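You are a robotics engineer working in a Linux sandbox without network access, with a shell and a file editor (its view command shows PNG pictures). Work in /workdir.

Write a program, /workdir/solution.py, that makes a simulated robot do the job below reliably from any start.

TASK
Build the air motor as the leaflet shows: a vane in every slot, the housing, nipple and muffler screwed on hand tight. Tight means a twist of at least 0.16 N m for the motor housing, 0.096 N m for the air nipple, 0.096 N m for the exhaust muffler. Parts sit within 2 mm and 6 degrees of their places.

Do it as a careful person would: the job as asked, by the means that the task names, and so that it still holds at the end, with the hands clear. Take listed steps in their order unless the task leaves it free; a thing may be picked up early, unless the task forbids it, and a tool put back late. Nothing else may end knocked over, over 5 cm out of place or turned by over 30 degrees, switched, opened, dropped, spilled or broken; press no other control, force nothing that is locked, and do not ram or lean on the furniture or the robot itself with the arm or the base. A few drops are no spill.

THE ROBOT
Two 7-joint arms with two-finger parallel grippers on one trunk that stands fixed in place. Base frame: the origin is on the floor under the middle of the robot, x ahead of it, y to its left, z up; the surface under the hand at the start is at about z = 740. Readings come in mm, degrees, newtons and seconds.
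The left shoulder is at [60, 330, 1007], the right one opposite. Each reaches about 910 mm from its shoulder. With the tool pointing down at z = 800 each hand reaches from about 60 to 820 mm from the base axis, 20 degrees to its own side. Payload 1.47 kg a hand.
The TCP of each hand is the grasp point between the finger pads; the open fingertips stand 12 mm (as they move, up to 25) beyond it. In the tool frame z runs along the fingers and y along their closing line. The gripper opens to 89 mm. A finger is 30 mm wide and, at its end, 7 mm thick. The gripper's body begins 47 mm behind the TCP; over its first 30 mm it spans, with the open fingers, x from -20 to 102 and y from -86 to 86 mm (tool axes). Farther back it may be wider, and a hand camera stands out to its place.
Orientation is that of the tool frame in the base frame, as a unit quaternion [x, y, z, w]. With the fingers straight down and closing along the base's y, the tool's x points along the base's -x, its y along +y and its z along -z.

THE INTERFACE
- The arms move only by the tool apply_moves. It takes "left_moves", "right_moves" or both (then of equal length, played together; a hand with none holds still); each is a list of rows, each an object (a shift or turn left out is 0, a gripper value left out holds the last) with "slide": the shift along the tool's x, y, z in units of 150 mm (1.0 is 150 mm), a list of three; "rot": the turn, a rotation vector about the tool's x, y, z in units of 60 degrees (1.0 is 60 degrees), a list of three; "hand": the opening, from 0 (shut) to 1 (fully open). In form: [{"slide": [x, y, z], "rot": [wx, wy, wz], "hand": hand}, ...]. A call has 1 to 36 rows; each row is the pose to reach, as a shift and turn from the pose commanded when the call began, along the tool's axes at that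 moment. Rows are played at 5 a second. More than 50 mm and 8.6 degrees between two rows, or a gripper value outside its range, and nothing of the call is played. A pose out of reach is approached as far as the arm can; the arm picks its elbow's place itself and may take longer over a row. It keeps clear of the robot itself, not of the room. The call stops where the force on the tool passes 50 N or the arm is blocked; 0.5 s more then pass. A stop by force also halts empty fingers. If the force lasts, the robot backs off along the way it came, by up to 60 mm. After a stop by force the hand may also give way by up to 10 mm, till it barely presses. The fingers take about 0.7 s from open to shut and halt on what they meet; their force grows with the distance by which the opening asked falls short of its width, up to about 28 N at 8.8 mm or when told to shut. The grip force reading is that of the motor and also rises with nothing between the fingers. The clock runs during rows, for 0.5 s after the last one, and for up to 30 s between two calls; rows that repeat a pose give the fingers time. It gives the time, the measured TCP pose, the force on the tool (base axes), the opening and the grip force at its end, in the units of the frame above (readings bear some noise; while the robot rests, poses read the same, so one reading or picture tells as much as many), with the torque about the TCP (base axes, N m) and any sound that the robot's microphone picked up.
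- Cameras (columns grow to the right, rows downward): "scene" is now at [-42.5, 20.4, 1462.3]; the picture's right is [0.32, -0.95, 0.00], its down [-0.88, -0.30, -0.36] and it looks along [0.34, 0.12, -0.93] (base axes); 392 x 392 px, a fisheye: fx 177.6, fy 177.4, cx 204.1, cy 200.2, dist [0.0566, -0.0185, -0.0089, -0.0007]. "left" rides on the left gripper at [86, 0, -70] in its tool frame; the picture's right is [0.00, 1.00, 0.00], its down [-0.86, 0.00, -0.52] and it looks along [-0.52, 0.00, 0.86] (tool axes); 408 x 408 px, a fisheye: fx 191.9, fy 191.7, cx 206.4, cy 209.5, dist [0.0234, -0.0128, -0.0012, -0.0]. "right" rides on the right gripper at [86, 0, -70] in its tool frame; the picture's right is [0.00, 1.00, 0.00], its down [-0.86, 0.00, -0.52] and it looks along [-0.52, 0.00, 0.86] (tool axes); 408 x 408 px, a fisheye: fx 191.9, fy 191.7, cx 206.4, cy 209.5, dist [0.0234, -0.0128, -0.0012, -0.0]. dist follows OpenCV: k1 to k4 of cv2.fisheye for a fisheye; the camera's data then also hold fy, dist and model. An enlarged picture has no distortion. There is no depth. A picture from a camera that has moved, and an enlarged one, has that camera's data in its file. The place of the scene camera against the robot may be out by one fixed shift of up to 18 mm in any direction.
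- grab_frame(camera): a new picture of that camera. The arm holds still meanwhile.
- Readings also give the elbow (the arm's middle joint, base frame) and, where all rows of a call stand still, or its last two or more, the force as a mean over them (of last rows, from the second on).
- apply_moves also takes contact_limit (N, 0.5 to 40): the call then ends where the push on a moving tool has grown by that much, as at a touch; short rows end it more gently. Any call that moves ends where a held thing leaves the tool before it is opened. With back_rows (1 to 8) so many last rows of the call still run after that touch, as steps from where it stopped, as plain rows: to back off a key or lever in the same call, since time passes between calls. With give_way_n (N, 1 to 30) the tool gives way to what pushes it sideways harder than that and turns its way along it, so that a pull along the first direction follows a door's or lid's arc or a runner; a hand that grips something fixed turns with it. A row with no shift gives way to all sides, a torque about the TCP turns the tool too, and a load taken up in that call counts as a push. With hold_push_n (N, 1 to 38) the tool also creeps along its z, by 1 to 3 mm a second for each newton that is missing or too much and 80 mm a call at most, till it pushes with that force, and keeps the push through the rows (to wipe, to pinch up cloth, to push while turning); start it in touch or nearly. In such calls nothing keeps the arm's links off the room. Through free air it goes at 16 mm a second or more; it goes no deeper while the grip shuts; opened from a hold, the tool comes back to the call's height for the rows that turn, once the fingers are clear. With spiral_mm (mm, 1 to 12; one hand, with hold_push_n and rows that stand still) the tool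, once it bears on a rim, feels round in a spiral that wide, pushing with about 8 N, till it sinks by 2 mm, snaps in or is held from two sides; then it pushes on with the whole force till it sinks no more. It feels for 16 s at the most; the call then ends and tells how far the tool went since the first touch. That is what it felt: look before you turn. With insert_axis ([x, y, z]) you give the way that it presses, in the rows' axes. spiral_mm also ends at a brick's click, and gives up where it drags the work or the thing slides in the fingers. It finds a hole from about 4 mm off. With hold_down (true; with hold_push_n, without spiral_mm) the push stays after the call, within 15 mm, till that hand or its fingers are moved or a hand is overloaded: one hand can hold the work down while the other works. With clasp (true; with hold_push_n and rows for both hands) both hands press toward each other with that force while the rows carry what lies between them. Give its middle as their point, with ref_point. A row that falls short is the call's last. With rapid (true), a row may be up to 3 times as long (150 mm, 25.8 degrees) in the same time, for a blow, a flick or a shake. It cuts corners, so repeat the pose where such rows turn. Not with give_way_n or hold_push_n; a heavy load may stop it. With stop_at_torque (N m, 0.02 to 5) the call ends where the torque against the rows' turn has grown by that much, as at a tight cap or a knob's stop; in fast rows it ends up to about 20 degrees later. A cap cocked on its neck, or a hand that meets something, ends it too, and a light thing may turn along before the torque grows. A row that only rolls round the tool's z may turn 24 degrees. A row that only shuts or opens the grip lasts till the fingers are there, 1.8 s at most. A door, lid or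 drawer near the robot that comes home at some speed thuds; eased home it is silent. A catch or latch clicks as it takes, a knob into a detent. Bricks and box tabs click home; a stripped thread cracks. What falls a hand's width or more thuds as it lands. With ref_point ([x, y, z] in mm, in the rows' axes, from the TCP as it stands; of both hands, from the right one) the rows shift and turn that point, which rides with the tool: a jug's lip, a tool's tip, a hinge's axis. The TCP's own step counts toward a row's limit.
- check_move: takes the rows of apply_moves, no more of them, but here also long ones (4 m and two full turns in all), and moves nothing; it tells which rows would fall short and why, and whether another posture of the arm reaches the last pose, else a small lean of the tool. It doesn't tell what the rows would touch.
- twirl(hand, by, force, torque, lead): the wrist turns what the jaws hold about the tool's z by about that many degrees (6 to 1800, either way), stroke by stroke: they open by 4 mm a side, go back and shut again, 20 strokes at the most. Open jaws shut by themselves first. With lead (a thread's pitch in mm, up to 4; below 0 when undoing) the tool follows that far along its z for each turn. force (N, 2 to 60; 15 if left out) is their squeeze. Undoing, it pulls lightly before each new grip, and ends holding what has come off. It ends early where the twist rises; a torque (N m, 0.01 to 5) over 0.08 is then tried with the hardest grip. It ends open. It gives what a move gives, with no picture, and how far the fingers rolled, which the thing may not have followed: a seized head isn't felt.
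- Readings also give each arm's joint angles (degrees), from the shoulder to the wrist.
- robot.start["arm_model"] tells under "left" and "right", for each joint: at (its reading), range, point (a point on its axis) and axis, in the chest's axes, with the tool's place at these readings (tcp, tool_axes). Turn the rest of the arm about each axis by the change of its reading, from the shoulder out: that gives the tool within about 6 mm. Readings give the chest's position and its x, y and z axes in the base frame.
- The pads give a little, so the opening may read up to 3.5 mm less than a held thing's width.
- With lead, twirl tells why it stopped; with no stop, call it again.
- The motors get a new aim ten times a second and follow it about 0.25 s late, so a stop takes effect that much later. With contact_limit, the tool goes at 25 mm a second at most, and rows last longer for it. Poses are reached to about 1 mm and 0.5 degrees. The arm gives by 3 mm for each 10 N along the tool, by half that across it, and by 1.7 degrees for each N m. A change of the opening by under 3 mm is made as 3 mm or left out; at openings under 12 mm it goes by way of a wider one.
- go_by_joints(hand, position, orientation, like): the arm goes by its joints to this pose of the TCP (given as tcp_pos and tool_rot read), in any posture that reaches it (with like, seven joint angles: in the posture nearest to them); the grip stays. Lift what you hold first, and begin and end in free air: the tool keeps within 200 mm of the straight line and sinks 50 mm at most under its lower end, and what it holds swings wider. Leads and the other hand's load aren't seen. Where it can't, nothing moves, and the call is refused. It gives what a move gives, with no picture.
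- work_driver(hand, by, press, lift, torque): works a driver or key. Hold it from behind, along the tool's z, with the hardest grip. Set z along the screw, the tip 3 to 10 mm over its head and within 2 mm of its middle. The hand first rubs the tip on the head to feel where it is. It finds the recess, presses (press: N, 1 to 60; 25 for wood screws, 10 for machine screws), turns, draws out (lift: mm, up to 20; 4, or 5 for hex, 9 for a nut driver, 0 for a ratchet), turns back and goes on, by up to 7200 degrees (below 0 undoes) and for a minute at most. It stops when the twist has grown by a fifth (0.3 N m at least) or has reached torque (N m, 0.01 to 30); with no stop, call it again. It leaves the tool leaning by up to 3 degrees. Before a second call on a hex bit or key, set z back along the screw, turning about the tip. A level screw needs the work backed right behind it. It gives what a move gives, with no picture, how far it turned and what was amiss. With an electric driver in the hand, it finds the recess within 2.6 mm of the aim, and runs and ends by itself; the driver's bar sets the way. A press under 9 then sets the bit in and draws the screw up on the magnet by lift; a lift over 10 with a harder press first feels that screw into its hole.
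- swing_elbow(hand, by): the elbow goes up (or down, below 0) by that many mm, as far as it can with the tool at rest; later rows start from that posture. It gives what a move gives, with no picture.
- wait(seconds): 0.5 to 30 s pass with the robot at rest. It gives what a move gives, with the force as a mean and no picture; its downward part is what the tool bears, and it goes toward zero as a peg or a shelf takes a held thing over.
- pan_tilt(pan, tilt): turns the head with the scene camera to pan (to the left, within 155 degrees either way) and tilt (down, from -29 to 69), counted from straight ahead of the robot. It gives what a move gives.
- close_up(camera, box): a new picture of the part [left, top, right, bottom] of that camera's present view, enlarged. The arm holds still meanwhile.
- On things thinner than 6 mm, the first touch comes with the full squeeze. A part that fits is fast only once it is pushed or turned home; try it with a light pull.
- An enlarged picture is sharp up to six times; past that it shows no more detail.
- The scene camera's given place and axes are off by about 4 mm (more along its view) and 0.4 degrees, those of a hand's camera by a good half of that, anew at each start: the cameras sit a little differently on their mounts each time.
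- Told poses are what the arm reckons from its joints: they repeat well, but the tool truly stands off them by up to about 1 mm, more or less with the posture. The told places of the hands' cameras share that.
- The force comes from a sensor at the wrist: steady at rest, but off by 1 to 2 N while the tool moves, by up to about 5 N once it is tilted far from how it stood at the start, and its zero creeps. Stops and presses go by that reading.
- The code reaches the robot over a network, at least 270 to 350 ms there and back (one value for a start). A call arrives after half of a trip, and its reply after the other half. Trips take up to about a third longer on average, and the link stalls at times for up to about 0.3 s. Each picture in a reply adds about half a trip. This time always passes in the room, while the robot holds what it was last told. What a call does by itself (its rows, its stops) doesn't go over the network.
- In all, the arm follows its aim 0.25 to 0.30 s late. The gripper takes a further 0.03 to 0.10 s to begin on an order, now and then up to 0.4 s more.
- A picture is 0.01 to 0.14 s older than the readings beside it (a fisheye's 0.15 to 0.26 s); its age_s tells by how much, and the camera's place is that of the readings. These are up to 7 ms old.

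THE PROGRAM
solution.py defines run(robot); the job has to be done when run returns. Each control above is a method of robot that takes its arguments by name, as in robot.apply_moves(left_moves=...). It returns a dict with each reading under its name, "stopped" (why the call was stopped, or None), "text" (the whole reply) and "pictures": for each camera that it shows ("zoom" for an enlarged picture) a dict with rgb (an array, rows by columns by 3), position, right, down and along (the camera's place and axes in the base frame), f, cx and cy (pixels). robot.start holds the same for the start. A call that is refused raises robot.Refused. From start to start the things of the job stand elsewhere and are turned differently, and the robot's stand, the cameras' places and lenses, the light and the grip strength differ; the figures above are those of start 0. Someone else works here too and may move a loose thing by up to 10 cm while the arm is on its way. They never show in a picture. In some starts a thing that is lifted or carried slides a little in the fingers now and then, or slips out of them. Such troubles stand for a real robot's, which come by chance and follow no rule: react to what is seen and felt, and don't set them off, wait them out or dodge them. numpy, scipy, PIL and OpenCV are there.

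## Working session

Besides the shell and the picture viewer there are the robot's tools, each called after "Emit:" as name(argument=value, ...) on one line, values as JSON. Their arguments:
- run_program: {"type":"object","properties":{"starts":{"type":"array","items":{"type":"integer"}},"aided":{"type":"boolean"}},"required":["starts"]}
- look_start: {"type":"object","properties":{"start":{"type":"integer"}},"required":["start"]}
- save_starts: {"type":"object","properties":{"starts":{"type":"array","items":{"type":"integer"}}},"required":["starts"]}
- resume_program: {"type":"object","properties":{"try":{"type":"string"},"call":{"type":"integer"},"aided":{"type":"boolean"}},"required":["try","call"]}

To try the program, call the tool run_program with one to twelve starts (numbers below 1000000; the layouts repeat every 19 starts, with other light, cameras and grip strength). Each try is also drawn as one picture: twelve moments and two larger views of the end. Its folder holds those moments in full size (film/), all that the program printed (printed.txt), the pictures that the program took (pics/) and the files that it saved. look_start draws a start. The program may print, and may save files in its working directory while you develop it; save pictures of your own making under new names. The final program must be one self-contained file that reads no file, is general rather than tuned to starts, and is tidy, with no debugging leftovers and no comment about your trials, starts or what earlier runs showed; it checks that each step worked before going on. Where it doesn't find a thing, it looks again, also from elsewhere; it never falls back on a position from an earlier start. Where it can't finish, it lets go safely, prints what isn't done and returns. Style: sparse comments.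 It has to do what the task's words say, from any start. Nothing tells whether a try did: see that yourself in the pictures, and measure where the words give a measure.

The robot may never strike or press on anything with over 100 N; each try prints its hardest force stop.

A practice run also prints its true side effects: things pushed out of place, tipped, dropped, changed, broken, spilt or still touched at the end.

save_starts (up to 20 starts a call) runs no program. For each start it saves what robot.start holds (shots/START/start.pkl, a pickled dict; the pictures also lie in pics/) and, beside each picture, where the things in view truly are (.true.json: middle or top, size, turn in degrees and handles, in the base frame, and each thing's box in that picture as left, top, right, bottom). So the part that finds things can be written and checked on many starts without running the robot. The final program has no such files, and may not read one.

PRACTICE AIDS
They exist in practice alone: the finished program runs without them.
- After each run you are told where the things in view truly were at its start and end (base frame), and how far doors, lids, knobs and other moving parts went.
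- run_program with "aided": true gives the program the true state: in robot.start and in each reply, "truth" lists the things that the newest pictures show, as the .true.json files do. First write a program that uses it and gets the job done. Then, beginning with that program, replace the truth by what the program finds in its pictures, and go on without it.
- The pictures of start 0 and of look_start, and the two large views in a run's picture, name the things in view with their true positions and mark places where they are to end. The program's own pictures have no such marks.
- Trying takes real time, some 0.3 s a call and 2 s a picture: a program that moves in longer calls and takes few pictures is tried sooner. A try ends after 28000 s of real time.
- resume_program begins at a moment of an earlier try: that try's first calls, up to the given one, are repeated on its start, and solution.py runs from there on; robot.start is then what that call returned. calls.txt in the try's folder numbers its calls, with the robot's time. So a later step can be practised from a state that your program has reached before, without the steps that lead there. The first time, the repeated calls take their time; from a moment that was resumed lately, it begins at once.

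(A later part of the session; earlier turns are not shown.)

```bash
cd /workdir && cat src/c_vision.py src/c_zfind.py
```

```text
# ---------------------------------------------------------------- pictures

SIGHT = 0.8 + 160 * np.linspace(0, 1, 60) ** 1.6
SIGHT_GAP = np.minimum(SIGHT / 4 - 0.5, 0.8)


class View:
    """An enlarged picture with its camera's pose."""

    def __init__(self, picture, camera, fingers=()):
        self.rgb, self.camera, self.fingers = picture['rgb'], camera, fingers
        self.f, self.centre = picture['f'], np.array([picture['cx'], picture['cy']])
        self.size = self.rgb.shape[0]
        self.image = cv2.GaussianBlur(self.rgb.astype(np.float32), (0, 0), 0.8)
        gx, gy = (cv2.Sobel(self.image, cv2.CV_32F, *d) / 8 for d in ((1, 0), (0, 1)))
        self.slope = np.sqrt((gx * gx + gy * gy).sum(2))
        self.grain = max(0.6, float(np.percentile(self.slope, 30)))
        doubled = np.dstack([(gx * gx - gy * gy).sum(2), 2 * (gx * gy).sum(2)])
        self.flow = doubled / (self.slope ** 2 + (4 * self.grain) ** 2)[..., None]
        self.flows = {0: self.flow}

    def project(self, points):
        Q = (points - spot(self.camera)) @ self.camera[:3, :3]
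        return self.centre + self.f * Q[..., :2] / np.maximum(Q[..., 2:], 1)

    def on_level(self, pixels, z):
        rays = np.insert((pixels - self.centre) / self.f, 2, 1, -1) @ self.camera[:3, :3].T
        return spot(self.camera) + rays * (z - self.camera[2, 3]) / np.minimum(rays[..., 2:], -0.05)

    def scale(self, point):
        """Pixels per mm at a point."""
        return self.f / max(30, (point - spot(self.camera)) @ self.camera[:3, 2])

    def shows(self, pixels, margin=3):
        return ((pixels > margin) & (pixels < self.size - 1 - margin)).all(-1)

    @cached_property
    def colours(self):
        """How much each pixel has of each colour, judged against the grey of the bench."""
        logs = np.log(self.image + 6)
        grey = np.ptp(logs, axis=2) < 0.35
        r, g, b = np.moveaxis(logs - (np.median(logs[grey], 0) if grey.any() else 0), 2, 0)
        plain = cv2.erode((abs(r - b) < 0.3).astype(np.uint8), np.ones((5, 5)))
        masks = {'red': (r - g > 0.2) & (r - g > 2 * (g - b)), 'blue': b - r > 0.18,
                 'brass': (g - b > 0.25) & (r - g < 0.7),
                 'brown': (r - b > 0.3) & (r - g > 0.12) & (r - g < 2.5 * (g - b) + 0.3),
                 'umber': (r - g > 0.37) & (abs(g - b - 0.7 * (r - g)) < 0.4 * (r - g)),
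                 'bright': np.clip(2.5 * g, 0, 1) * plain, 'dark': np.clip(-1.5 * g - 0.2, 0, 1) * plain,
                 'steel': np.clip(self.slope / (10 * self.grain) - 0.4, 0, 1) * plain}
        return {name: mask.astype(np.float32) for name, mask in masks.items()}

    @cached_property
    def past_fingers(self):
        """1 for the pixels that no finger covers."""
        mask = np.ones(self.slope.shape, np.uint8)
        for points in self.fingers:
            cv2.fillConvexPoly(mask, cv2.convexHull(self.project(points).astype(np.int32)), 0)
        return cv2.erode(mask, np.ones((9, 9)))

    def share(self, colour, points):
        """The share of the points that have the colour."""
        pixels = self.project(np.asarray(points))[None]
        return float((sample(self.colours[colour], pixels) * self.shows(pixels)).mean())

    def blurred_flow(self, blur):
        blur = round(blur * 2) / 2
        if blur not in self.flows:
            self.flows[blur] = cv2.GaussianBlur(self.flow * self.past_fingers[..., None], (0, 0), blur)
        return self.flows[blur]

    def unhidden(self, points, things, gap=SIGHT_GAP):
        """Which points have a free line of sight past the things."""
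        sight = points[:, None] + unit(spot(self.camera) - points)[:, None] * SIGHT[:, None]
        clear = np.ones(len(points), bool)
        for shape, T in things:
            near = clear & (norm(points - spot(T), axis=1) < shape.radius + shape.height + SIGHT[-1])
            if near.any() and shape.solids:
                clear[near] = (shape.distance(apply(inv(T), sight[near])) > gap).all(1)
        return clear

    def edges(self, shape, T, others=(), most=9999):
        """The shape's edge points (and directions) that neither it nor the others hide."""
        rows = shape.outline(apply(inv(T), spot(self.camera)))
        rows = rows[::1 + len(rows) // most]
        rows = rows[self.shows(self.project(apply(T, rows[:, :3])), -20)]
        rows = rows[self.unhidden(apply(T, rows[:, :3]), [(shape, T)], -0.25)]
        return rows[self.unhidden(apply(T, rows[:, :3]), others)]

    def trace(self, rows, T):
        """Edge points in the base frame, their pixels and the edges' normals in the picture."""
        points = apply(T, rows[:, :3])
        pixels = self.project(points)
        along = unit(self.project(points + 0.1 * rows[:, 3:] @ T[:3, :3].T) - pixels)
        return points, pixels, along[:, ::-1] * [1, -1]

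    def nearest_edges(self, pixels, normals, reach):
        """Offset along each normal to the best edge in reach, and whether there is one."""
        steps = np.arange(-math.ceil(reach) - 1, math.ceil(reach) + 1.1, 0.5)
        across = pixels[:, None] + steps[:, None] * normals[:, None]
        along = (normals[:, ::-1] * [1, -1])[:, None]
        profile = sum(sample(self.image, across + k * along) for k in (-2, -1, 0, 1, 2)) / 5
        g, steps = norm(profile[:, 2:] - profile[:, :-2], axis=2), steps[2:-2]
        a, b, c = g[:, :-2], g[:, 1:-1], g[:, 2:]
        worth = np.where((b > a) & (b >= c) & (b > 2.5 * self.grain), np.sqrt(b) * np.exp(-(steps / reach) ** 2), 0)
        best = np.arange(len(pixels)), worth.argmax(1)
        a, b, c = a[best], b[best], c[best]
        offsets = steps[best[1]] + 0.25 * (a - c) / np.minimum(a - 2 * b + c, -1e-6)
        return offsets, (worth[best] > 0) & self.shows(pixels)

    def match(self, rows, T, shifts=np.zeros((1, 3)), blur=0.0):
        """How well the picture's edges run along the model's (-1 to 1), for each shift of it."""
        points, _, normals = self.trace(rows, T)
        pixels = self.project(points + shifts[:, None])
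        doubled = np.c_[normals[:, 0] ** 2 - normals[:, 1] ** 2, 2 * normals.prod(1)]
        return ((sample(self.blurred_flow(blur), pixels) * doubled).sum(2) * self.shows(pixels)).mean(1)


def sample(image, pixels):
    pixels = pixels.astype(np.float32)
    return cv2.remap(image, pixels[..., 0], pixels[..., 1], cv2.INTER_LINEAR, borderMode=cv2.BORDER_REPLICATE)


def fit(views, shape, T, spread, others=(), reach=2.0, prior=None, axes=np.eye(3)):
    """Pose that lays the shape's edges on the pictures' edges, and how well they agree.

    spread says how far (along and about the given axes) the shape's middle may lie from the prior pose."""
    prior = T if prior is None else prior
    middle = Z * shape.height / 2
    frame = np.kron(np.eye(2), axes)
    stiffness = frame @ np.diag(1 / np.square(spread)) @ frame.T
    for k, part in enumerate((1, 0.7, 0.5, 0.35, 0.25, 0.15, 0, 0)):
        if k in (0, 3, 6):
            seen = [(view, view.edges(shape, T, others)) for view in views]
            seen = [(view, rows) for view, rows in seen if len(rows) > 8]
        if not seen:
            return T, 0.0
        centre, slopes, misses, widths = apply(T, middle), [], [], []
        for view, rows in seen:
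            points, pixels, normals = view.trace(rows, T)
            width = float(np.clip(part * reach * view.scale(centre), 2, 30))
            offsets, found = view.nearest_edges(pixels, normals, width)
            g = np.stack([((view.project(points + 0.01 * e) - pixels) * normals).sum(1) * 100 for e in np.eye(3)], 1)
            slopes.append(np.c_[g, np.radians(np.cross(points - centre, g))][found])
            misses.append(offsets[found])
            widths.append(np.full(found.sum(), width / 3))
        J, miss, width = np.vstack(slopes), np.concatenate(misses), np.concatenate(widths)
        off = np.r_[centre - apply(prior, middle), turn_of(T @ inv(prior))]
        step = np.zeros(6)
        for _ in range(4):
            weight = 25 / (len(miss) + 30) / (1 + ((miss - J @ step) / width) ** 2)
            step = np.linalg.solve(J.T @ (weight[:, None] * J) + stiffness, J.T @ (weight * miss) - stiffness @ off)
        T = pose(centre + step[:3]) @ turn(step[3:]) @ pose(-centre) @ T
    return T, float(np.mean([view.match(rows, T)[0] for view, rows in seen]))


def best_fit(fits):
    return max(fits, key=lambda item: item[1])


def search(views, shape, guesses, shifts, others=(), blur=1.0, keep=3):
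    """The best few of the guessed poses, each at its best shift."""
    found = []
    for T in guesses:
        seen = [(view, view.edges(shape, T, others, 250)) for view in views]
        scores = [view.match(rows, T, shifts, blur * view.scale(spot(T))) for view, rows in seen if len(rows) > 12]
        if scores:
            found.append((sum(scores).max(), pose(shifts[sum(scores).argmax()]) @ T))
    return [T for _, T in sorted(found, key=lambda item: -item[0])[:keep]]


def disc(radius, step):
    points = grid(*[np.arange(-(radius // step), radius // step + 1) * step] * 2, [0])
    return points[norm(points, axis=1) <= radius]


def locate(view, shape, guesses, radius, spread, others=()):
    """Pose and score of a shape that stands within radius of one of the guesses."""
    step = max(0.6, radius / 14)
    starts = search([view], shape, guesses, disc(radius, step), others, step / 2)
    return best_fit([fit([view], shape, T, spread, others, 0.6 + step) for T in starts] + [(guesses[0], 0.0)])


# ---------------------------------------------------------------- finding things on the bench

def spins(period, step):
    return [turn(Z * a) for a in np.arange(0, period or 1, step)]


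def resting(shape, lean, height, rolls=(0,), step=7.5):
    """Poses of a shape that leans over by an angle, with its middle at a height above the origin."""
    return [S @ shift(z=height) @ turn(X * lean) @ turn(Z * roll) @ shift(z=-shape.height / 2)
            for S in spins(360, step) for roll in rolls]


# How each thing shows up from afar: its colour, the level and size of that patch, and its poses about the patch.
LOOKS = {
    MANIFOLD: ('bright', DECK, 60, spins(180, 5)),
    VANE_RACK: ('brown', 16, 90, [turn(Z * a) for a in range(-6, 7, 2)]),
    BEARING_RACK: ('brown', 15, 100, [turn(Z * a) for a in range(-6, 7, 2)]),
    HOUSING: ('red', 40, 36, spins(60, 10)),
    PLATE: ('brass', 8, 29, [shift()]),
    LINER: ('dark', 20, 32, spins(360, 45)),
    ROTOR: ('steel', 38, 24, spins(60, 10) + resting(ROTOR, 27, 37.6, (0, 20, 40), 30)),
    MUFFLER: ('brass', 9, 15, resting(MUFFLER, 96, 8.2)),
    NIPPLE: ('steel', 9, 15, resting(NIPPLE, 90, 8.5, (0, 30))),
    BEARING: ('blue', 8, 12, [shift()]),
    VANE: ('umber', 2, 10, []),
}
# How a part may lie after a fall: its greatest lean, the step between leans, and its turns about its own axis.
TUMBLES = {HOUSING: (180, 15, (0, 30)), PLATE: (180, 15, (0,)), LINER: (90, 15, (0, 120, 240)), ROTOR: (120, 12, (0, 30)),
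           MUFFLER: (120, 12, (0, 30)), NIPPLE: (120, 10, (0, 30)), BEARING: (90, 15, (0,)), VANE: (90, 10, (0, 45, 90, 135))}
IN_RING = Shape('ring').ring(DECK, 10.5, x=PORT_X).edges[0][:, :3]
ANY_POSE = (9, 9, 9, 15, 15, 15)


def middle_of(shape, T):
    return apply(T, Z * shape.height / 2)


def room(points, things, most=30.0):
    """How far each point is from the nearest of the things."""
    gaps = np.full(points.shape[:-1], float(most))
    for shape, T in things:
        near = norm(points - middle_of(shape, T), axis=-1) < math.hypot(shape.radius, shape.height / 2) + 1.5 * most
        if near.any():
            gaps[near] = np.minimum(gaps[near], shape.distance(apply(inv(T), points[near])))
    return gaps


def sure(shape):
    """The score from which a fit is believed; the nipple is nearly as grey as the bench."""
    return {NIPPLE: 0.36, BEARING: 0.58}.get(shape, 0.45)


def leeway(T):
    """How far a thing that rests on the bench may differ from a pose that was tried."""
    return (9, 9, 0.15, 0.2, 0.2, 15) if tilt(T) < 5 else (9, 9, 0.7, 3, 3, 15)


def find_hole(view, shape, T):
    """Turns a liner or end plate to where the picture shows its dowel hole."""
    level = 36 if shape is LINER else 6
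    hole = Shape('hole').ring(level, 2.65, x=PIN_X).edges[0]
    return max((T @ S for S in spins(360, 2)), key=lambda S: view.match(hole, S, blur=view.scale(spot(S)) * 0.3)[0])


def patches(view, shape, bench, wanted, known, count):
    """The most telling patches of a shape's colour and size that the known things don't account for."""
    colour, level, size, _ = LOOKS[shape]
    span = np.arange(-400, 400, 2.0)
    cells = view.on_level(np.full(2, view.size / 2), bench + level) + grid(span, span, [0]).reshape(len(span), -1, 3)
    pixels = view.project(cells)
    mask = sample(view.colours[colour] * view.past_fingers, pixels) * view.shows(pixels) * wanted(cells)
    mask[mask > 0] *= view.unhidden(view.on_level(pixels[mask > 0], bench), known, 3)
    patch = cv2.GaussianBlur(mask, (0, 0), size / 3.3) - cv2.GaussianBlur(mask, (0, 0), size / 1.6)
    peaks = (patch == cv2.dilate(patch, np.ones((size // 2 * 2 + 1,) * 2))) & (patch > 0.02)
    return pixels[peaks][np.argsort(-patch[peaks])[:count]]


def footing(view, pixel, shape, bench, known):
    """Where a shape that shows at a pixel rests, be it on the bench or on one of the known things."""
    points = np.array([view.on_level(pixel, bench + z) for z in np.arange(LOOKS[shape][1], 130, 2)])
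    return points[view.unhidden(points, known).argmax()] - Z * LOOKS[shape][1]


def credit(view, shape, T, known):
    """1 for a pose in plain sight, less where known things hide most of it and 0 where it cannot be."""
    points = apply(T, view.edges(shape, T)[:, :3])
    if not len(points) or any(other.distance(apply(inv(S), middle_of(shape, T))) < 0 for other, S in known):
        return 0.0
    if shape is VANE and view.share('umber', apply(T, grid([-2, 2], [0], range(14, 35, 3)))) < 0.4:
        return 0.0
    return min(1.0, view.unhidden(points, known).mean() / 0.6)


def relief(centre, reach, bench, known):
    """A function that tells the height of the bench or of what stands on it, thin things aside."""
    span = np.arange(-reach, reach, 2.0)
    cells = grid(span, span, np.arange(0, 100, 2.0)) + np.r_[centre[:2], bench]
    heights = np.where(room(cells, known, 1) < 0.5, cells[:, 2], bench).reshape(len(span), len(span), -1).max(2)
    heights = cv2.erode(heights.T.astype(np.float32), np.ones((3, 3)))
    return lambda points: sample(heights, (points[..., :2] - centre[:2] + reach) / 2)


def likely_poses(view, shape, seed, radius, bench, known):
    """Out of all the ways in which a part may rest near a seed point, the ones that suit a picture best."""
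    most, stride, rolls = TUMBLES[shape]
    height = relief(seed, radius + shape.radius + shape.height / 2, bench, known)
    step = max(1.2, shape.radius / 11, radius / 22)
    shifts, hull, found = disc(radius, step), np.vstack(shape.edges)[:, :3], []
    for lean in range(0, most + 1, stride):
        for T in resting(shape, lean, 0, rolls, stride / max(math.sin(math.radians(lean)), 0.3)):
            points = apply(pose(seed) @ T, hull[::1 + len(hull) // 60])
            rises = (height(points + shifts[:, None]) - points[:, 2]).max(1)
            T = pose(seed + Z * rises[len(rises) // 2]) @ T
            shifts[:, 2] = rises - rises[len(rises) // 2]
            rows = view.edges(shape, T, (), 150)
            if len(rows) > 12:
                scores = view.match(rows, T, shifts, 0.6 * step * view.scale(spot(T)))
                found.append((scores.max(), pose(shifts[scores.argmax()]) @ T))
    return [T for _, T in sorted(found, key=lambda item: -item[0])[:25]]


def recognise(views, shape, seed, radius, known, poses, depth=0):
    """Pose and score of the shape within radius of a seed point, and within depth of its level."""
    view = views[0]
    step = float(np.clip(max(2.2 / view.scale(seed), radius / (10 if depth else 16)), 1, 4))
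    shifts = np.vstack([disc(radius, step) + Z * z for z in np.linspace(-depth, depth, 1 + int(depth / step))])
    found = [(pose(seed), 0.0)]
    for T in search(views, shape, [pose(seed) @ T for T in poses], shifts, (), step / 2, 6):
        spread = ANY_POSE if depth else leeway(T)
        if shape in (LINER, PLATE) and tilt(T) < 45:
            T = find_hole(view, shape, fit(views, shape, T, spread, known, 0.6 + step)[0])
        T, score = fit(views, shape, T, spread, known, 0.6 + step)
        if shape is MANIFOLD:
            T = max((T, T @ turn(Z * 180)), key=lambda S: view.share('red', apply(S, IN_RING)))
        found.append((T, score * credit(view, shape, T, known)))
    return best_fit(found)


def find_stand(view, shape, near):
    """A leaflet stand by its front edge: the first of the clearest long edges behind the given point."""
    offsets, yaws = np.arange(0, 140.0, 0.5), np.arange(-22, 22.1, 0.5)
    scores = np.array([view.match(shape.edges[0], pose(near) @ turn(Z * yaw), offsets[:, None] * X) for yaw in yaws])
    first = np.argmax(scores.max(0) > 0.96 * scores.max())
    return scores.max(), pose(near + X * (offsets[first] - 4)) @ turn(Z * yaws[scores[:, first].argmax()])
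```

```bash
cd /workdir && cat src/d_arm.py src/e_cell.py
```

```text
# ---------------------------------------------------------------- arms

FULL_OPENING = 89.0
CAMERA_MOUNT = pose((85.6, 0, -70.2)) @ turn(Y * -31.3) @ turn(Z * 90)
EASY_POSTURE = np.array([0, 10, 0, 110, 0, 90, 0.0])


class Chain:
    """The kinematics of one arm."""

    def __init__(self, start, side):
        model = start['arm_model'][side]
        chest = pose(start['chest position'], np.array(start['chest axes']).T)
        self.at, self.limits = np.array(model['at']), np.array(model['range'])
        self.points = apply(chest, model['point'])
        self.axes = unit(np.array(model['axis']) @ chest[:3, :3].T)
        self.tool = chest @ pose(model['tcp'], np.array(model['tool_axes']).T)
        self.shoulder = self.points[0]

    def forward(self, joints):
        T, points, axes = np.eye(4), [], []
        for point, axis, change in zip(self.points, self.axes, joints - self.at):
            points.append(apply(T, point))
            axes.append(T[:3, :3] @ axis)
            S = turn(axis * change)
            S[:3, 3] = point - S[:3, :3] @ point
            T = T @ S
        return T @ self.tool, np.array(points), np.array(axes)

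    def solve(self, goal):
        """Joint angles for a tool pose, or None where it is out of reach."""
        joints = EASY_POSTURE.copy()
        T, _, axes = self.forward(joints)
        joints[0] = heading(spot(goal) - self.shoulder) * axes[0, 2]
        joints[6] = wrap(yaw_of(goal) - yaw_of(T) - joints[0] * axes[0, 2]) * np.sign(axes[6, 2])
        for _ in range(25):
            T, points, axes = self.forward(joints)
            error = np.r_[(spot(goal) - spot(T)) / 300, np.radians(turn_of(goal @ inv(T)))]
            if norm(error) < 2e-3:
                joints[6] = wrap(joints[6])
                return joints
            J = np.c_[np.cross(axes, spot(T) - points) / 300, axes].T
            change = np.degrees(J.T @ np.linalg.solve(J @ J.T + 1e-3 * np.eye(6), error))
            joints += change * min(1, 25 / abs(change).max())
        return None

    def slack(self, goal):
        """Degrees left to the nearest joint limit; below 0 where the pose is not well within reach."""
        joints = self.solve(pose(4 * unit((spot(goal) - self.shoulder) * [1, 1, 0])) @ goal)
        if joints is None:
            return -1.0
        return min((joints - self.limits[:, 0]).min(), (self.limits[:, 1] - joints).min())


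class Arm:
    def __init__(self, link, side):
        self.link, self.side, self.sign = link, side, 1 if side == 'left' else -1
        self.chain = Chain(link.reading, side)
        self.mount, self.calibrated = CAMERA_MOUNT, False
        self.lens = link.reading['pictures'][side]
        self.home = pose((300, 450 * self.sign, 1000)) @ aim(90 * self.sign)

    def read(self, name):
        return np.array(self.link.reading[f'{self.side}_{name}'], float)

    @property
    def tool(self):
        return pose(self.read('tcp_pos'), Rotation.from_quat(self.read('tool_rot')).as_matrix())

    frame = tool

    @property
    def opening(self):
        return float(self.read('opening'))

    def stretch(self, tool):
        """How far the wrist is from the shoulder at a tool pose."""
        return norm(apply(tool, Z * -260) - self.chain.shoulder)

    def fingers(self, opening=None):
        return fingers_shape(round(self.opening if opening is None else opening)), self.tool

    def look(self, point, radius, masked=(-1, 1)):
        """An enlarged picture of the sphere about a point."""
        Q = apply(inv(self.tool @ self.mount), point)
        middle = np.array([self.lens['cx'], self.lens['cy']]) + unit(Q[:2]) * self.lens['f'] * math.radians(angle(Q, Z))
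        size = self.lens['rgb'].shape[0]
        half = int(np.clip(self.lens['f'] * math.atan2(radius, norm(Q)), 34, size / 2 - 1))
        u, v = np.clip(middle, half, size - half).astype(int).tolist()
        reply = self.link.ask('close_up', camera=self.side, box=[u - half, v - half, u + half, v + half])
        hand = hand_points(round(self.opening))
        fingers = [apply(self.tool, hand[(hand[:, 2] > -22) & (hand[:, 1] * k > 0)]) for k in masked]
        return View(reply['pictures']['zoom'], self.tool @ self.mount, fingers)

    def calibrate(self):
        """Finds where the camera really sits from the outline of the open fingers."""
        tool = self.tool
        views = [self.look(apply(tool, (0, y, 2)), 26, ()) for y in (-47, 47)]
        shifts = grid(*[np.arange(-9, 9.1, 1.0)] * 3) @ tool[:3, :3].T
        scores = sum(view.match(view.edges(OPEN_FINGERS, tool), tool, shifts, 4) for view in views)
        T, score = fit(views, OPEN_FINGERS, pose(shifts[scores.argmax()]) @ tool, (9, 9, 9, 0.25, 0.25, 0.25), reach=1.2)
        if score > 0.7:
            self.mount, self.calibrated = inv(T) @ tool @ self.mount, True

    def nudge(self, steps, opening=None, **options):
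        """Runs through poses given from the last commanded one, one a row; True unless the move was stopped."""
        for first in range(0, len(steps), 36):
            base = inv(steps[first - 1]) if first else np.eye(4)
            rows = [{'slide': (spot(base @ T) / 150).tolist(), 'rot': (turn_of(base @ T) / 60).tolist()}
                    for T in steps[first:first + 36]]
            if opening is not None:
                for row in rows:
                    row['hand'] = min(1.0, opening / FULL_OPENING)
            if self.link.call('apply_moves', **{f'{self.side}_moves': rows}, **options)['stopped']:
                return False
        return True

    def play(self, poses, opening=None, **options):
        return self.nudge([inv(self.tool) @ T for T in poses], opening, **options)

    def go(self, poses, opening=None):
        if not self.play(poses, opening):
            raise Trouble(f'the {self.side} arm stopped on its way: {self.link.reading["stopped"]}')

    def route(self, start, goal, step=45.0):
        """Rows from pose to pose, turning the way that keeps the last joint within its range."""
        spin = wrap(yaw_of(goal) - yaw_of(start))
        way = spot(goal) - spot(start)
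        ends = [self.chain.solve(T) for T in (start, goal)] if abs(spin) > 25 or norm(way[:2]) > 60 else [None]
        if all(joints is not None for joints in ends):
            wrist = (ends[1][6] - ends[0][6]) * self.sign
            spin = wrist + wrap(spin - wrist)
        lean = turn_of(inv(turn(Z * spin) @ start) @ goal)
        count = max(1, math.ceil(norm(way) / step), math.ceil((abs(spin) + norm(lean)) / 8))
        return [pose(spot(start) + t * way, (turn(Z * spin * t) @ start @ turn(lean * t))[:3, :3])
                for t in np.arange(1, count + 1) / count]

    def move(self, goal, opening=None, step=45.0, rest=0, **options):
        return self.play(self.route(self.tool, goal, step) + [goal] * rest, opening, **options)

    def lift(self, height, step, rest=0):
        goal = shift(z=height) @ self.tool
        self.go(self.route(self.tool, goal, step) + [goal] * rest)

    def settle(self, goal, within=0.2, tries=4, **options):
        """Repeats a move till the readings agree with it, since the joints ignore very small steps."""
        for _ in range(tries):
            error = spot(goal) - spot(self.tool)
            if norm(error * [1, 1, 0.5]) < within and norm(turn_of(inv(self.tool) @ goal)) < 0.35:
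                break
            if not self.move(goal, rest=1, **options):
                return False
        return True

    def wiggle(self):
        """Circles by a hair while bearing down lightly, so that a part slides in over its chamfer."""
        steps = [turn(Z * 72 * k) @ shift(0.8, 0, -1 - k / 8) for k in range(10)] + [shift(z=-1.5)]
        self.play([pose(spot(S)) @ self.tool for S in steps])

    def grip(self, opening):
        self.nudge([np.eye(4)], opening)
        return self.opening

    def unfold(self):
        """Goes to the waiting place, in the posture with the widest reach."""
        self.link.call('go_by_joints', hand=self.side, position=spot(self.home).tolist(),
                       orientation=Rotation.from_matrix(self.home[:3, :3]).as_quat().tolist(),
                       like=self.chain.solve(self.home).tolist())

    def withdraw(self):
        """Goes up and back to the waiting place without turning, from any posture, and unfolds there."""
        for mask in (Z, np.ones(3)):
            way = (spot(self.home) - spot(self.tool)) * mask
            self.play([pose(way * t) @ self.tool for t in np.linspace(0, 1, 2 + int(norm(way) / 30))[1:]])
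        self.unfold()

    def is_at(self, goal):
        return norm(spot(self.tool) - spot(goal)) < 6 and norm(turn_of(inv(self.tool) @ goal)) < 4


class Link:
    """The robot and its latest readings."""

    def __init__(self, robot):
        self.robot, self.reading = robot, robot.start

    def call(self, name, **arguments):
        self.reading = self.ask(name, **arguments)
        return self.reading

    def ask(self, name, **arguments):
        try:
            return getattr(self.robot, name)(**arguments)
        except self.robot.Refused as refusal:
            raise Trouble(f'the robot refused: {refusal}') from refusal


# ---------------------------------------------------------------- the bench and what is on it

SAFE_HEIGHT = 125.0
LOOSE_PARTS = (HOUSING, PLATE, LINER, ROTOR, MUFFLER, NIPPLE)


class Thing:
    """A shape at a pose; it moves along with its carrier, be that the manifold or a hand."""

    def __init__(self, shape, T, carrier=None):
        self.shape, self.put_off, self.vain_searches = shape, 0, 0
        self.put(T, carrier)

    def put(self, T, carrier=None):
        self.carrier, self.local, self.lost = carrier, inv(carrier.frame) @ T if carrier else T, False

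    def rests_on(self, base):
        return self is base or isinstance(self.carrier, Thing) and self.carrier.rests_on(base)

    @property
    def frame(self):
        return self.carrier.frame @ self.local if self.carrier else self.local

    @property
    def middle(self):
        return middle_of(self.shape, self.frame)


class Cell:
    """The arms, what they have seen on the bench, and the way between those things."""

    def __init__(self, robot):
        self.link = Link(robot)
        self.arms = [Arm(self.link, side) for side in ('left', 'right')]
        self.bench, self.centre, self.things = 740.0, None, []

    def all(self, shape):
        return [thing for thing in self.things if thing.shape is shape]

    def the(self, shape):
        return self.all(shape)[0]

    def carried(self, carrier):
        return [thing for thing in self.things if thing.carrier is carrier]

    def others(self, *skip):
        return [(thing.shape, thing.frame) for thing in self.things if thing not in skip and not thing.lost]

    def room(self, points, others):
        """How far each point is from the nearest of the others, up to 30 mm."""
        gaps = np.full(points.shape[:-1], 30.0)
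        for shape, T in others:
            near = norm(points - middle_of(shape, T), axis=-1) < math.hypot(shape.radius, shape.height / 2) + 45
            if near.any():
                gaps[near] = np.minimum(gaps[near], shape.distance(apply(inv(T), points[near])))
        return gaps

    def clearance(self, tools, opening, others):
        """For each tool pose the hand's gap to the others and to the bench; farther back it needs more."""
        hand = hand_points(round(opening))
        allowance = np.interp(-hand[:, 2], (-5, 25, 110), (0, 3, 8))
        points = np.array([apply(tool, hand) for tool in tools])
        return (self.room(points, others) - allowance).min(1), (points[..., 2] - self.bench - allowance).min(1)

    def clear_of_stands(self, tools):
        stands = [(shape, T) for shape, T in self.others() if shape in (LEAFLET, LEAFLET_BACK)]
        return self.clearance(tools, FULL_OPENING, stands)[0].min() > 12

    def travel(self, arm, goal, opening=None):
        """Goes up, across and down to a tool pose, with the other arm out of the way."""
        for other in self.arms:
            if other is not arm and norm(spot(other.tool) - spot(other.home)) > 20:
                self.transit(other, other.home)
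        self.transit(arm, goal, opening)

    def transit(self, arm, goal, opening=None):
        ends = [apply(thing.local, [(0, 0, -5), (0, 0, thing.shape.height)]) for thing in self.carried(arm)]
        outline = np.vstack([hand_points(20), *ends])

        def raised(T):
            return shift(z=max(0, self.bench + SAFE_HEIGHT - apply(T, outline)[:, 2].min())) @ T

        start, end = raised(arm.tool), raised(goal)
        for back in (0, 40, 90, 150, 220):
            way = [start, shift(-back) @ start, shift(-back) @ end, end]
            rows = arm.route(*way[1:3])
            free = self.clear_of_stands(rows)
            if free and all(arm.chain.slack(T) > 0 for T in rows[::3]):
                break
        rows = sum((arm.route(a, b) for a, b in zip(way, way[1:]) if not np.allclose(a, b)), [])
        rise = arm.route(arm.tool, start, 25)
        if opening is not None and rise:
            arm.go(rise)
            rise = []
        arm.go(rise + rows + arm.route(end, goal, 25) + [goal] * 2, opening)
        if not arm.is_at(goal):
            arm.withdraw()
            raise Trouble(f'the {arm.side} arm fell short of its aim')

    def see(self, arm, thing, radius=8.0, spread=None, guesses=(np.eye(4),)):
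        """Looks at a thing where it should be, and corrects its pose; gives the picture, or None where it isn't there."""
        shape, T = thing.shape, thing.frame
        view = arm.look(thing.middle, math.hypot(shape.radius, shape.height / 3) + radius + 3)
        others = self.others(thing) + [arm.fingers()]
        T, score = locate(view, shape, [T @ S for S in guesses], radius, spread or leeway(T), others)
        note('see', view, thing, T, score, others)
        if score > sure(shape):
            thing.put(T, thing.carrier)
            return view
        return None

    def expect(self, arm, thing, *arguments):
        if not self.see(arm, thing, *arguments):
            thing.lost = True
            raise Trouble(f'the {thing.shape.name} is not where it was')

    def see_manifold(self, arm):
        self.expect(arm, self.the(MANIFOLD), 6, (6, 6, 2, 0.3, 0.3, 8), [turn(Z * a) for a in (0, -7, 7, -15, 15)])

    def see_held(self, arm, part):
        """Measures how a part sits in the fingers; False where it isn't there."""
        shape, T, axes = part.shape, part.frame, arm.tool[:3, :3]
        view = arm.look(part.middle, math.hypot(shape.radius, shape.height / 2) + 10)
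        others = [arm.fingers()]
        T, score = best_fit(fit([view], shape, T, (1.5, 1, 0.6, 0.7, 1.5, 1), others, reach, axes=axes) for reach in (1, 2.5))
        if shape is not VANE or abs(part.local[1, 1]) < 0.7:
            slid = [arm.tool @ shift(z=z) @ turn(Y * a) @ part.local for z, a in product((0, 2.5), (-4, 0, 4))]
            other, better = best_fit(fit([view], shape, S, (1, 1, 1.5, 0.7, 4, 2), others, 2, axes=axes) for S in slid)
            note('slid', score, better)
            if better > score + 0.04:
                T, score = other, better
        note('held', view, part, T, score, others)
        if score > sure(shape) - 0.1:
            part.put(T, arm)
        return score > sure(shape) - 0.1


# ---------------------------------------------------------------- looking for things

class Survey(Cell):
    def on_bench(self, points):
        """Which points lie on the part of the bench where the motor's parts can be."""
        off = points - self.centre
        return (abs(off[..., 0]) < 262) & (abs(off[..., 1]) < 500)

    def stations(self):
        """Hands and poses from which the bench around the manifold can be seen."""
        x, y, _ = self.centre
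        places = [(arm, -55, dy) for arm in self.arms[::-1] for dy in (320, 80)]
        places += [(arm, dx, dy) for arm in self.arms for dx, dy in ((-150, -20), (-150, 200), (-100, 400))]
        return [(arm, shift(x + dx, y + dy * arm.sign, self.bench + 245) @ aim(90 * arm.sign)) for arm, dx, dy in places]

    def viewpoints(self, point, offsets, height):
        """The handier arm and the poses in which its camera, at the given offsets, has a free sight of a point."""
        found = []
        for arm in sorted(self.arms, key=lambda arm: arm.stretch(pose(point) @ aim()) + 900 * len(self.carried(arm))):
            eyes = [np.r_[point[:2] + offset, self.bench + height] for offset in offsets]
            tools = [pose(eye) @ aim(90 * arm.sign) @ pose(-spot(arm.mount)) for eye in eyes
                     if self.room(np.linspace(point, eye, 40)[2:], self.others()).min() > 0]
            found.append((arm, [T for T in tools if arm.chain.slack(T) > 6 and self.clear_of_stands([T])]))
        return max(found, key=lambda item: min(len(item[1]), 3))

    def overview(self, arm, station, radius=215):
        self.travel(arm, station, None if self.carried(arm) else FULL_OPENING)
        if not arm.calibrated:
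            arm.calibrate()
        return arm.look(np.r_[spot(station)[:2] + (10, 0), self.bench], radius)

    def inspect(self, shape, seed, poses, known):
        """Pose and score of a shape near a seed point, from close pictures out of three directions."""
        middle = np.mean([middle_of(shape, pose(seed) @ T) for T in poses], 0)
        arm, tools = self.viewpoints(middle, grid((60, 0, -60, -120), (-60, 0, 60)), 215)
        tools.sort(key=lambda T: norm(spot(T @ arm.mount) - middle))
        views = []
        for _ in tools[:3]:
            tool = max(tools, key=lambda T: min([norm(spot(T @ arm.mount) - spot(view.camera)) for view in views] + [115]))
            self.travel(arm, tool, None if self.carried(arm) else FULL_OPENING)
            views.append(arm.look(middle, shape.radius + shape.height / 3 + 25))
        if len(views) < 2:
            return pose(seed), 0.0
        T, score = recognise(views, shape, seed, 14 + shape.radius / 5, known, poses, 12)
        note('inspect', views, Thing(shape, pose(seed)), T, score, known)
        return T, score

    def pick_out(self, arm, view, shape, known, wanted=None, count=3):
        """The pose of a shape that rests on the bench in an overview; None where it isn't seen."""
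        station, poses, beside = arm.tool, LOOKS[shape][3], known + [arm.fingers()]
        for pixel in patches(view, shape, self.bench, wanted or self.on_bench, beside, count):
            seed = footing(view, pixel, shape, self.bench, ())
            T, score = recognise([view], shape, seed, 6 + 0.7 * min(shape.radius, 90), beside, poses)
            if shape in LOOSE_PARTS and score > (0.1 if shape is NIPPLE else 0.25):
                close = arm.look(middle_of(shape, T), shape.radius + shape.height / 3 + 25)
                T, score = recognise([close], shape, np.r_[middle_of(shape, T)[:2], self.bench], 22, beside, poses)
                note('confirm', close, Thing(shape, T), T, score, beside)
                if sure(shape) - 0.05 < score < sure(shape) + 0.12:
                    T, score = self.inspect(shape, np.r_[middle_of(shape, T)[:2], self.bench], poses, known)
                    if score <= sure(shape):
                        self.travel(arm, station)
            if score > sure(shape):
                return T
        return None

    def find_manifold(self, known=()):
        def ahead(points):
            return (abs(points[..., 0] - 620) < 260) & (abs(points[..., 1]) < 330)

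        left, right = self.arms
        for arm, x, y in ((left, 520, -30), (right, 520, 60), (left, 480, 150), (right, 480, -150)):
            view = self.overview(arm, shift(x, y, self.bench + 320) @ aim(90 * arm.sign), 300)
            T = self.pick_out(arm, view, MANIFOLD, list(known), ahead, 6)
            if T is not None:
                return T
        raise Trouble('the manifold is not to be seen')

    def find_furniture(self, arm):
        """Enters the rack and the leaflet stand on an arm's side, and the parts that the rack holds."""
        rack, stand = (VANE_RACK, LEAFLET) if arm.sign > 0 else (BEARING_RACK, LEAFLET_BACK)
        beside = self.centre + Y * 240 * arm.sign
        for station in [T for other, T in self.stations() if other is arm]:
            view = self.overview(arm, station)
            score, T = find_stand(view, stand, beside + X * 50)
            if not self.all(stand) and score > 0.6:
                self.things.append(Thing(stand, T))
            T = self.pick_out(arm, view, rack, self.others(), lambda points: norm(points - beside, axis=-1) < 200)
            if T is not None and arm.calibrated:
                if not self.all(stand):
                    self.things.append(Thing(stand, pose(beside + X * 60)))
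                self.things.append(Thing(rack, T))
                self.things += [Thing(shape, T @ place, self.the(rack)) for shape, place in RACK_PLACES[rack]]
                return
        raise Trouble(f'the {arm.side} rack is not to be seen')

    def survey(self):
        self.things = []
        for arm in self.arms:
            arm.withdraw()
        self.things.append(Thing(MANIFOLD, self.find_manifold()))
        self.centre = spot(self.the(MANIFOLD).frame) * [1, 1, 0] + Z * self.bench
        for arm in self.arms:
            self.find_furniture(arm)
        for arm, station in self.stations():
            view = self.overview(arm, station)
            for shape in LOOSE_PARTS:
                if not self.all(shape):
                    if not arm.is_at(station):
                        self.travel(arm, station)
                    T = self.pick_out(arm, view, shape, self.others())
                    self.things += [] if T is None else [Thing(shape, T)]
            missing = [shape.name for shape in LOOSE_PARTS if not self.all(shape)]
            if not missing:
                return
        raise Trouble('not found: ' + ', '.join(missing))

    def candidates(self, arm, view, thing):
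        """Places in an overview, the likeliest first, where a lost part may lie on the bench or on something."""
        shape, known = thing.shape, self.others(thing)
        alike = [(other, T) for other, T in known if other is shape or other in (LEAFLET, LEAFLET_BACK)]
        found = []
        for masked in (known, alike):
            for pixel in patches(view, shape, self.bench, self.on_bench, masked + [arm.fingers()], 3):
                seed = footing(view, pixel, shape, self.bench, known)
                if all(norm(seed - other) > 10 for _, other, _ in found):
                    close = arm.look(seed + Z * LOOKS[shape][1], shape.radius + shape.height / 3 + 35)
                    T, score = recognise([close], shape, seed, 20 + shape.radius / 2, known, LOOKS[shape][3] + FALLEN[shape])
                    note('confirm', close, Thing(shape, T), T, score, known)
                    found.append((score, seed, np.r_[middle_of(shape, T)[:2], seed[2]]))
        return [seed for score, _, seed in sorted(found, key=lambda item: -item[0]) if score > sure(shape) - 0.15]

    def find_again(self, thing):
        """Looks for a lost thing, first around where it was."""
        shape, last, base = thing.shape, thing.frame, thing.carrier
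        if shape is MANIFOLD:
            return thing.put(self.find_manifold(self.others(*(other for other in self.things if other.rests_on(thing)))))
        if base:
            turns = spins(60 * (shape.period == 60), 10)
            leans = [np.eye(4)] + [S @ turn(X * 14) @ inv(S) for S in spins(360, 45)]
            poses = [lean @ pose(R=last[:3, :3]) @ S for lean, S in product(leans, turns)]
            T, score = self.inspect(shape, spot(last) + Z * 6, poses, self.others(thing, *self.carried(thing)))
            if score > sure(shape):
                return thing.put(T, base if norm(spot(T) - spot(last)) < 2.5 and tilt(T) < 5 else None)
        near, tools = self.viewpoints(np.r_[thing.middle[:2], self.bench + 100], [(-20, 0), (-100, 0), (-160, 0)], 315)
        dismissed = []
        for arm, station in [(near, T) for T in tools[:2]] + self.stations():
            view = self.overview(arm, station)
            note('overview', view, thing)
            for seed in self.candidates(arm, view, thing):
                if all(norm(seed - other) > 8 for other in dismissed):
                    T, score = self.inspect(shape, seed, LOOKS[shape][3] + FALLEN[shape], self.others(thing))
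                    if score > sure(shape):
                        return thing.put(T)
                    dismissed.append(seed)
        thing.vain_searches += 1
        raise (Trouble if thing.vain_searches < 2 else Impasse)(f'the {shape.name} is not to be seen')
```

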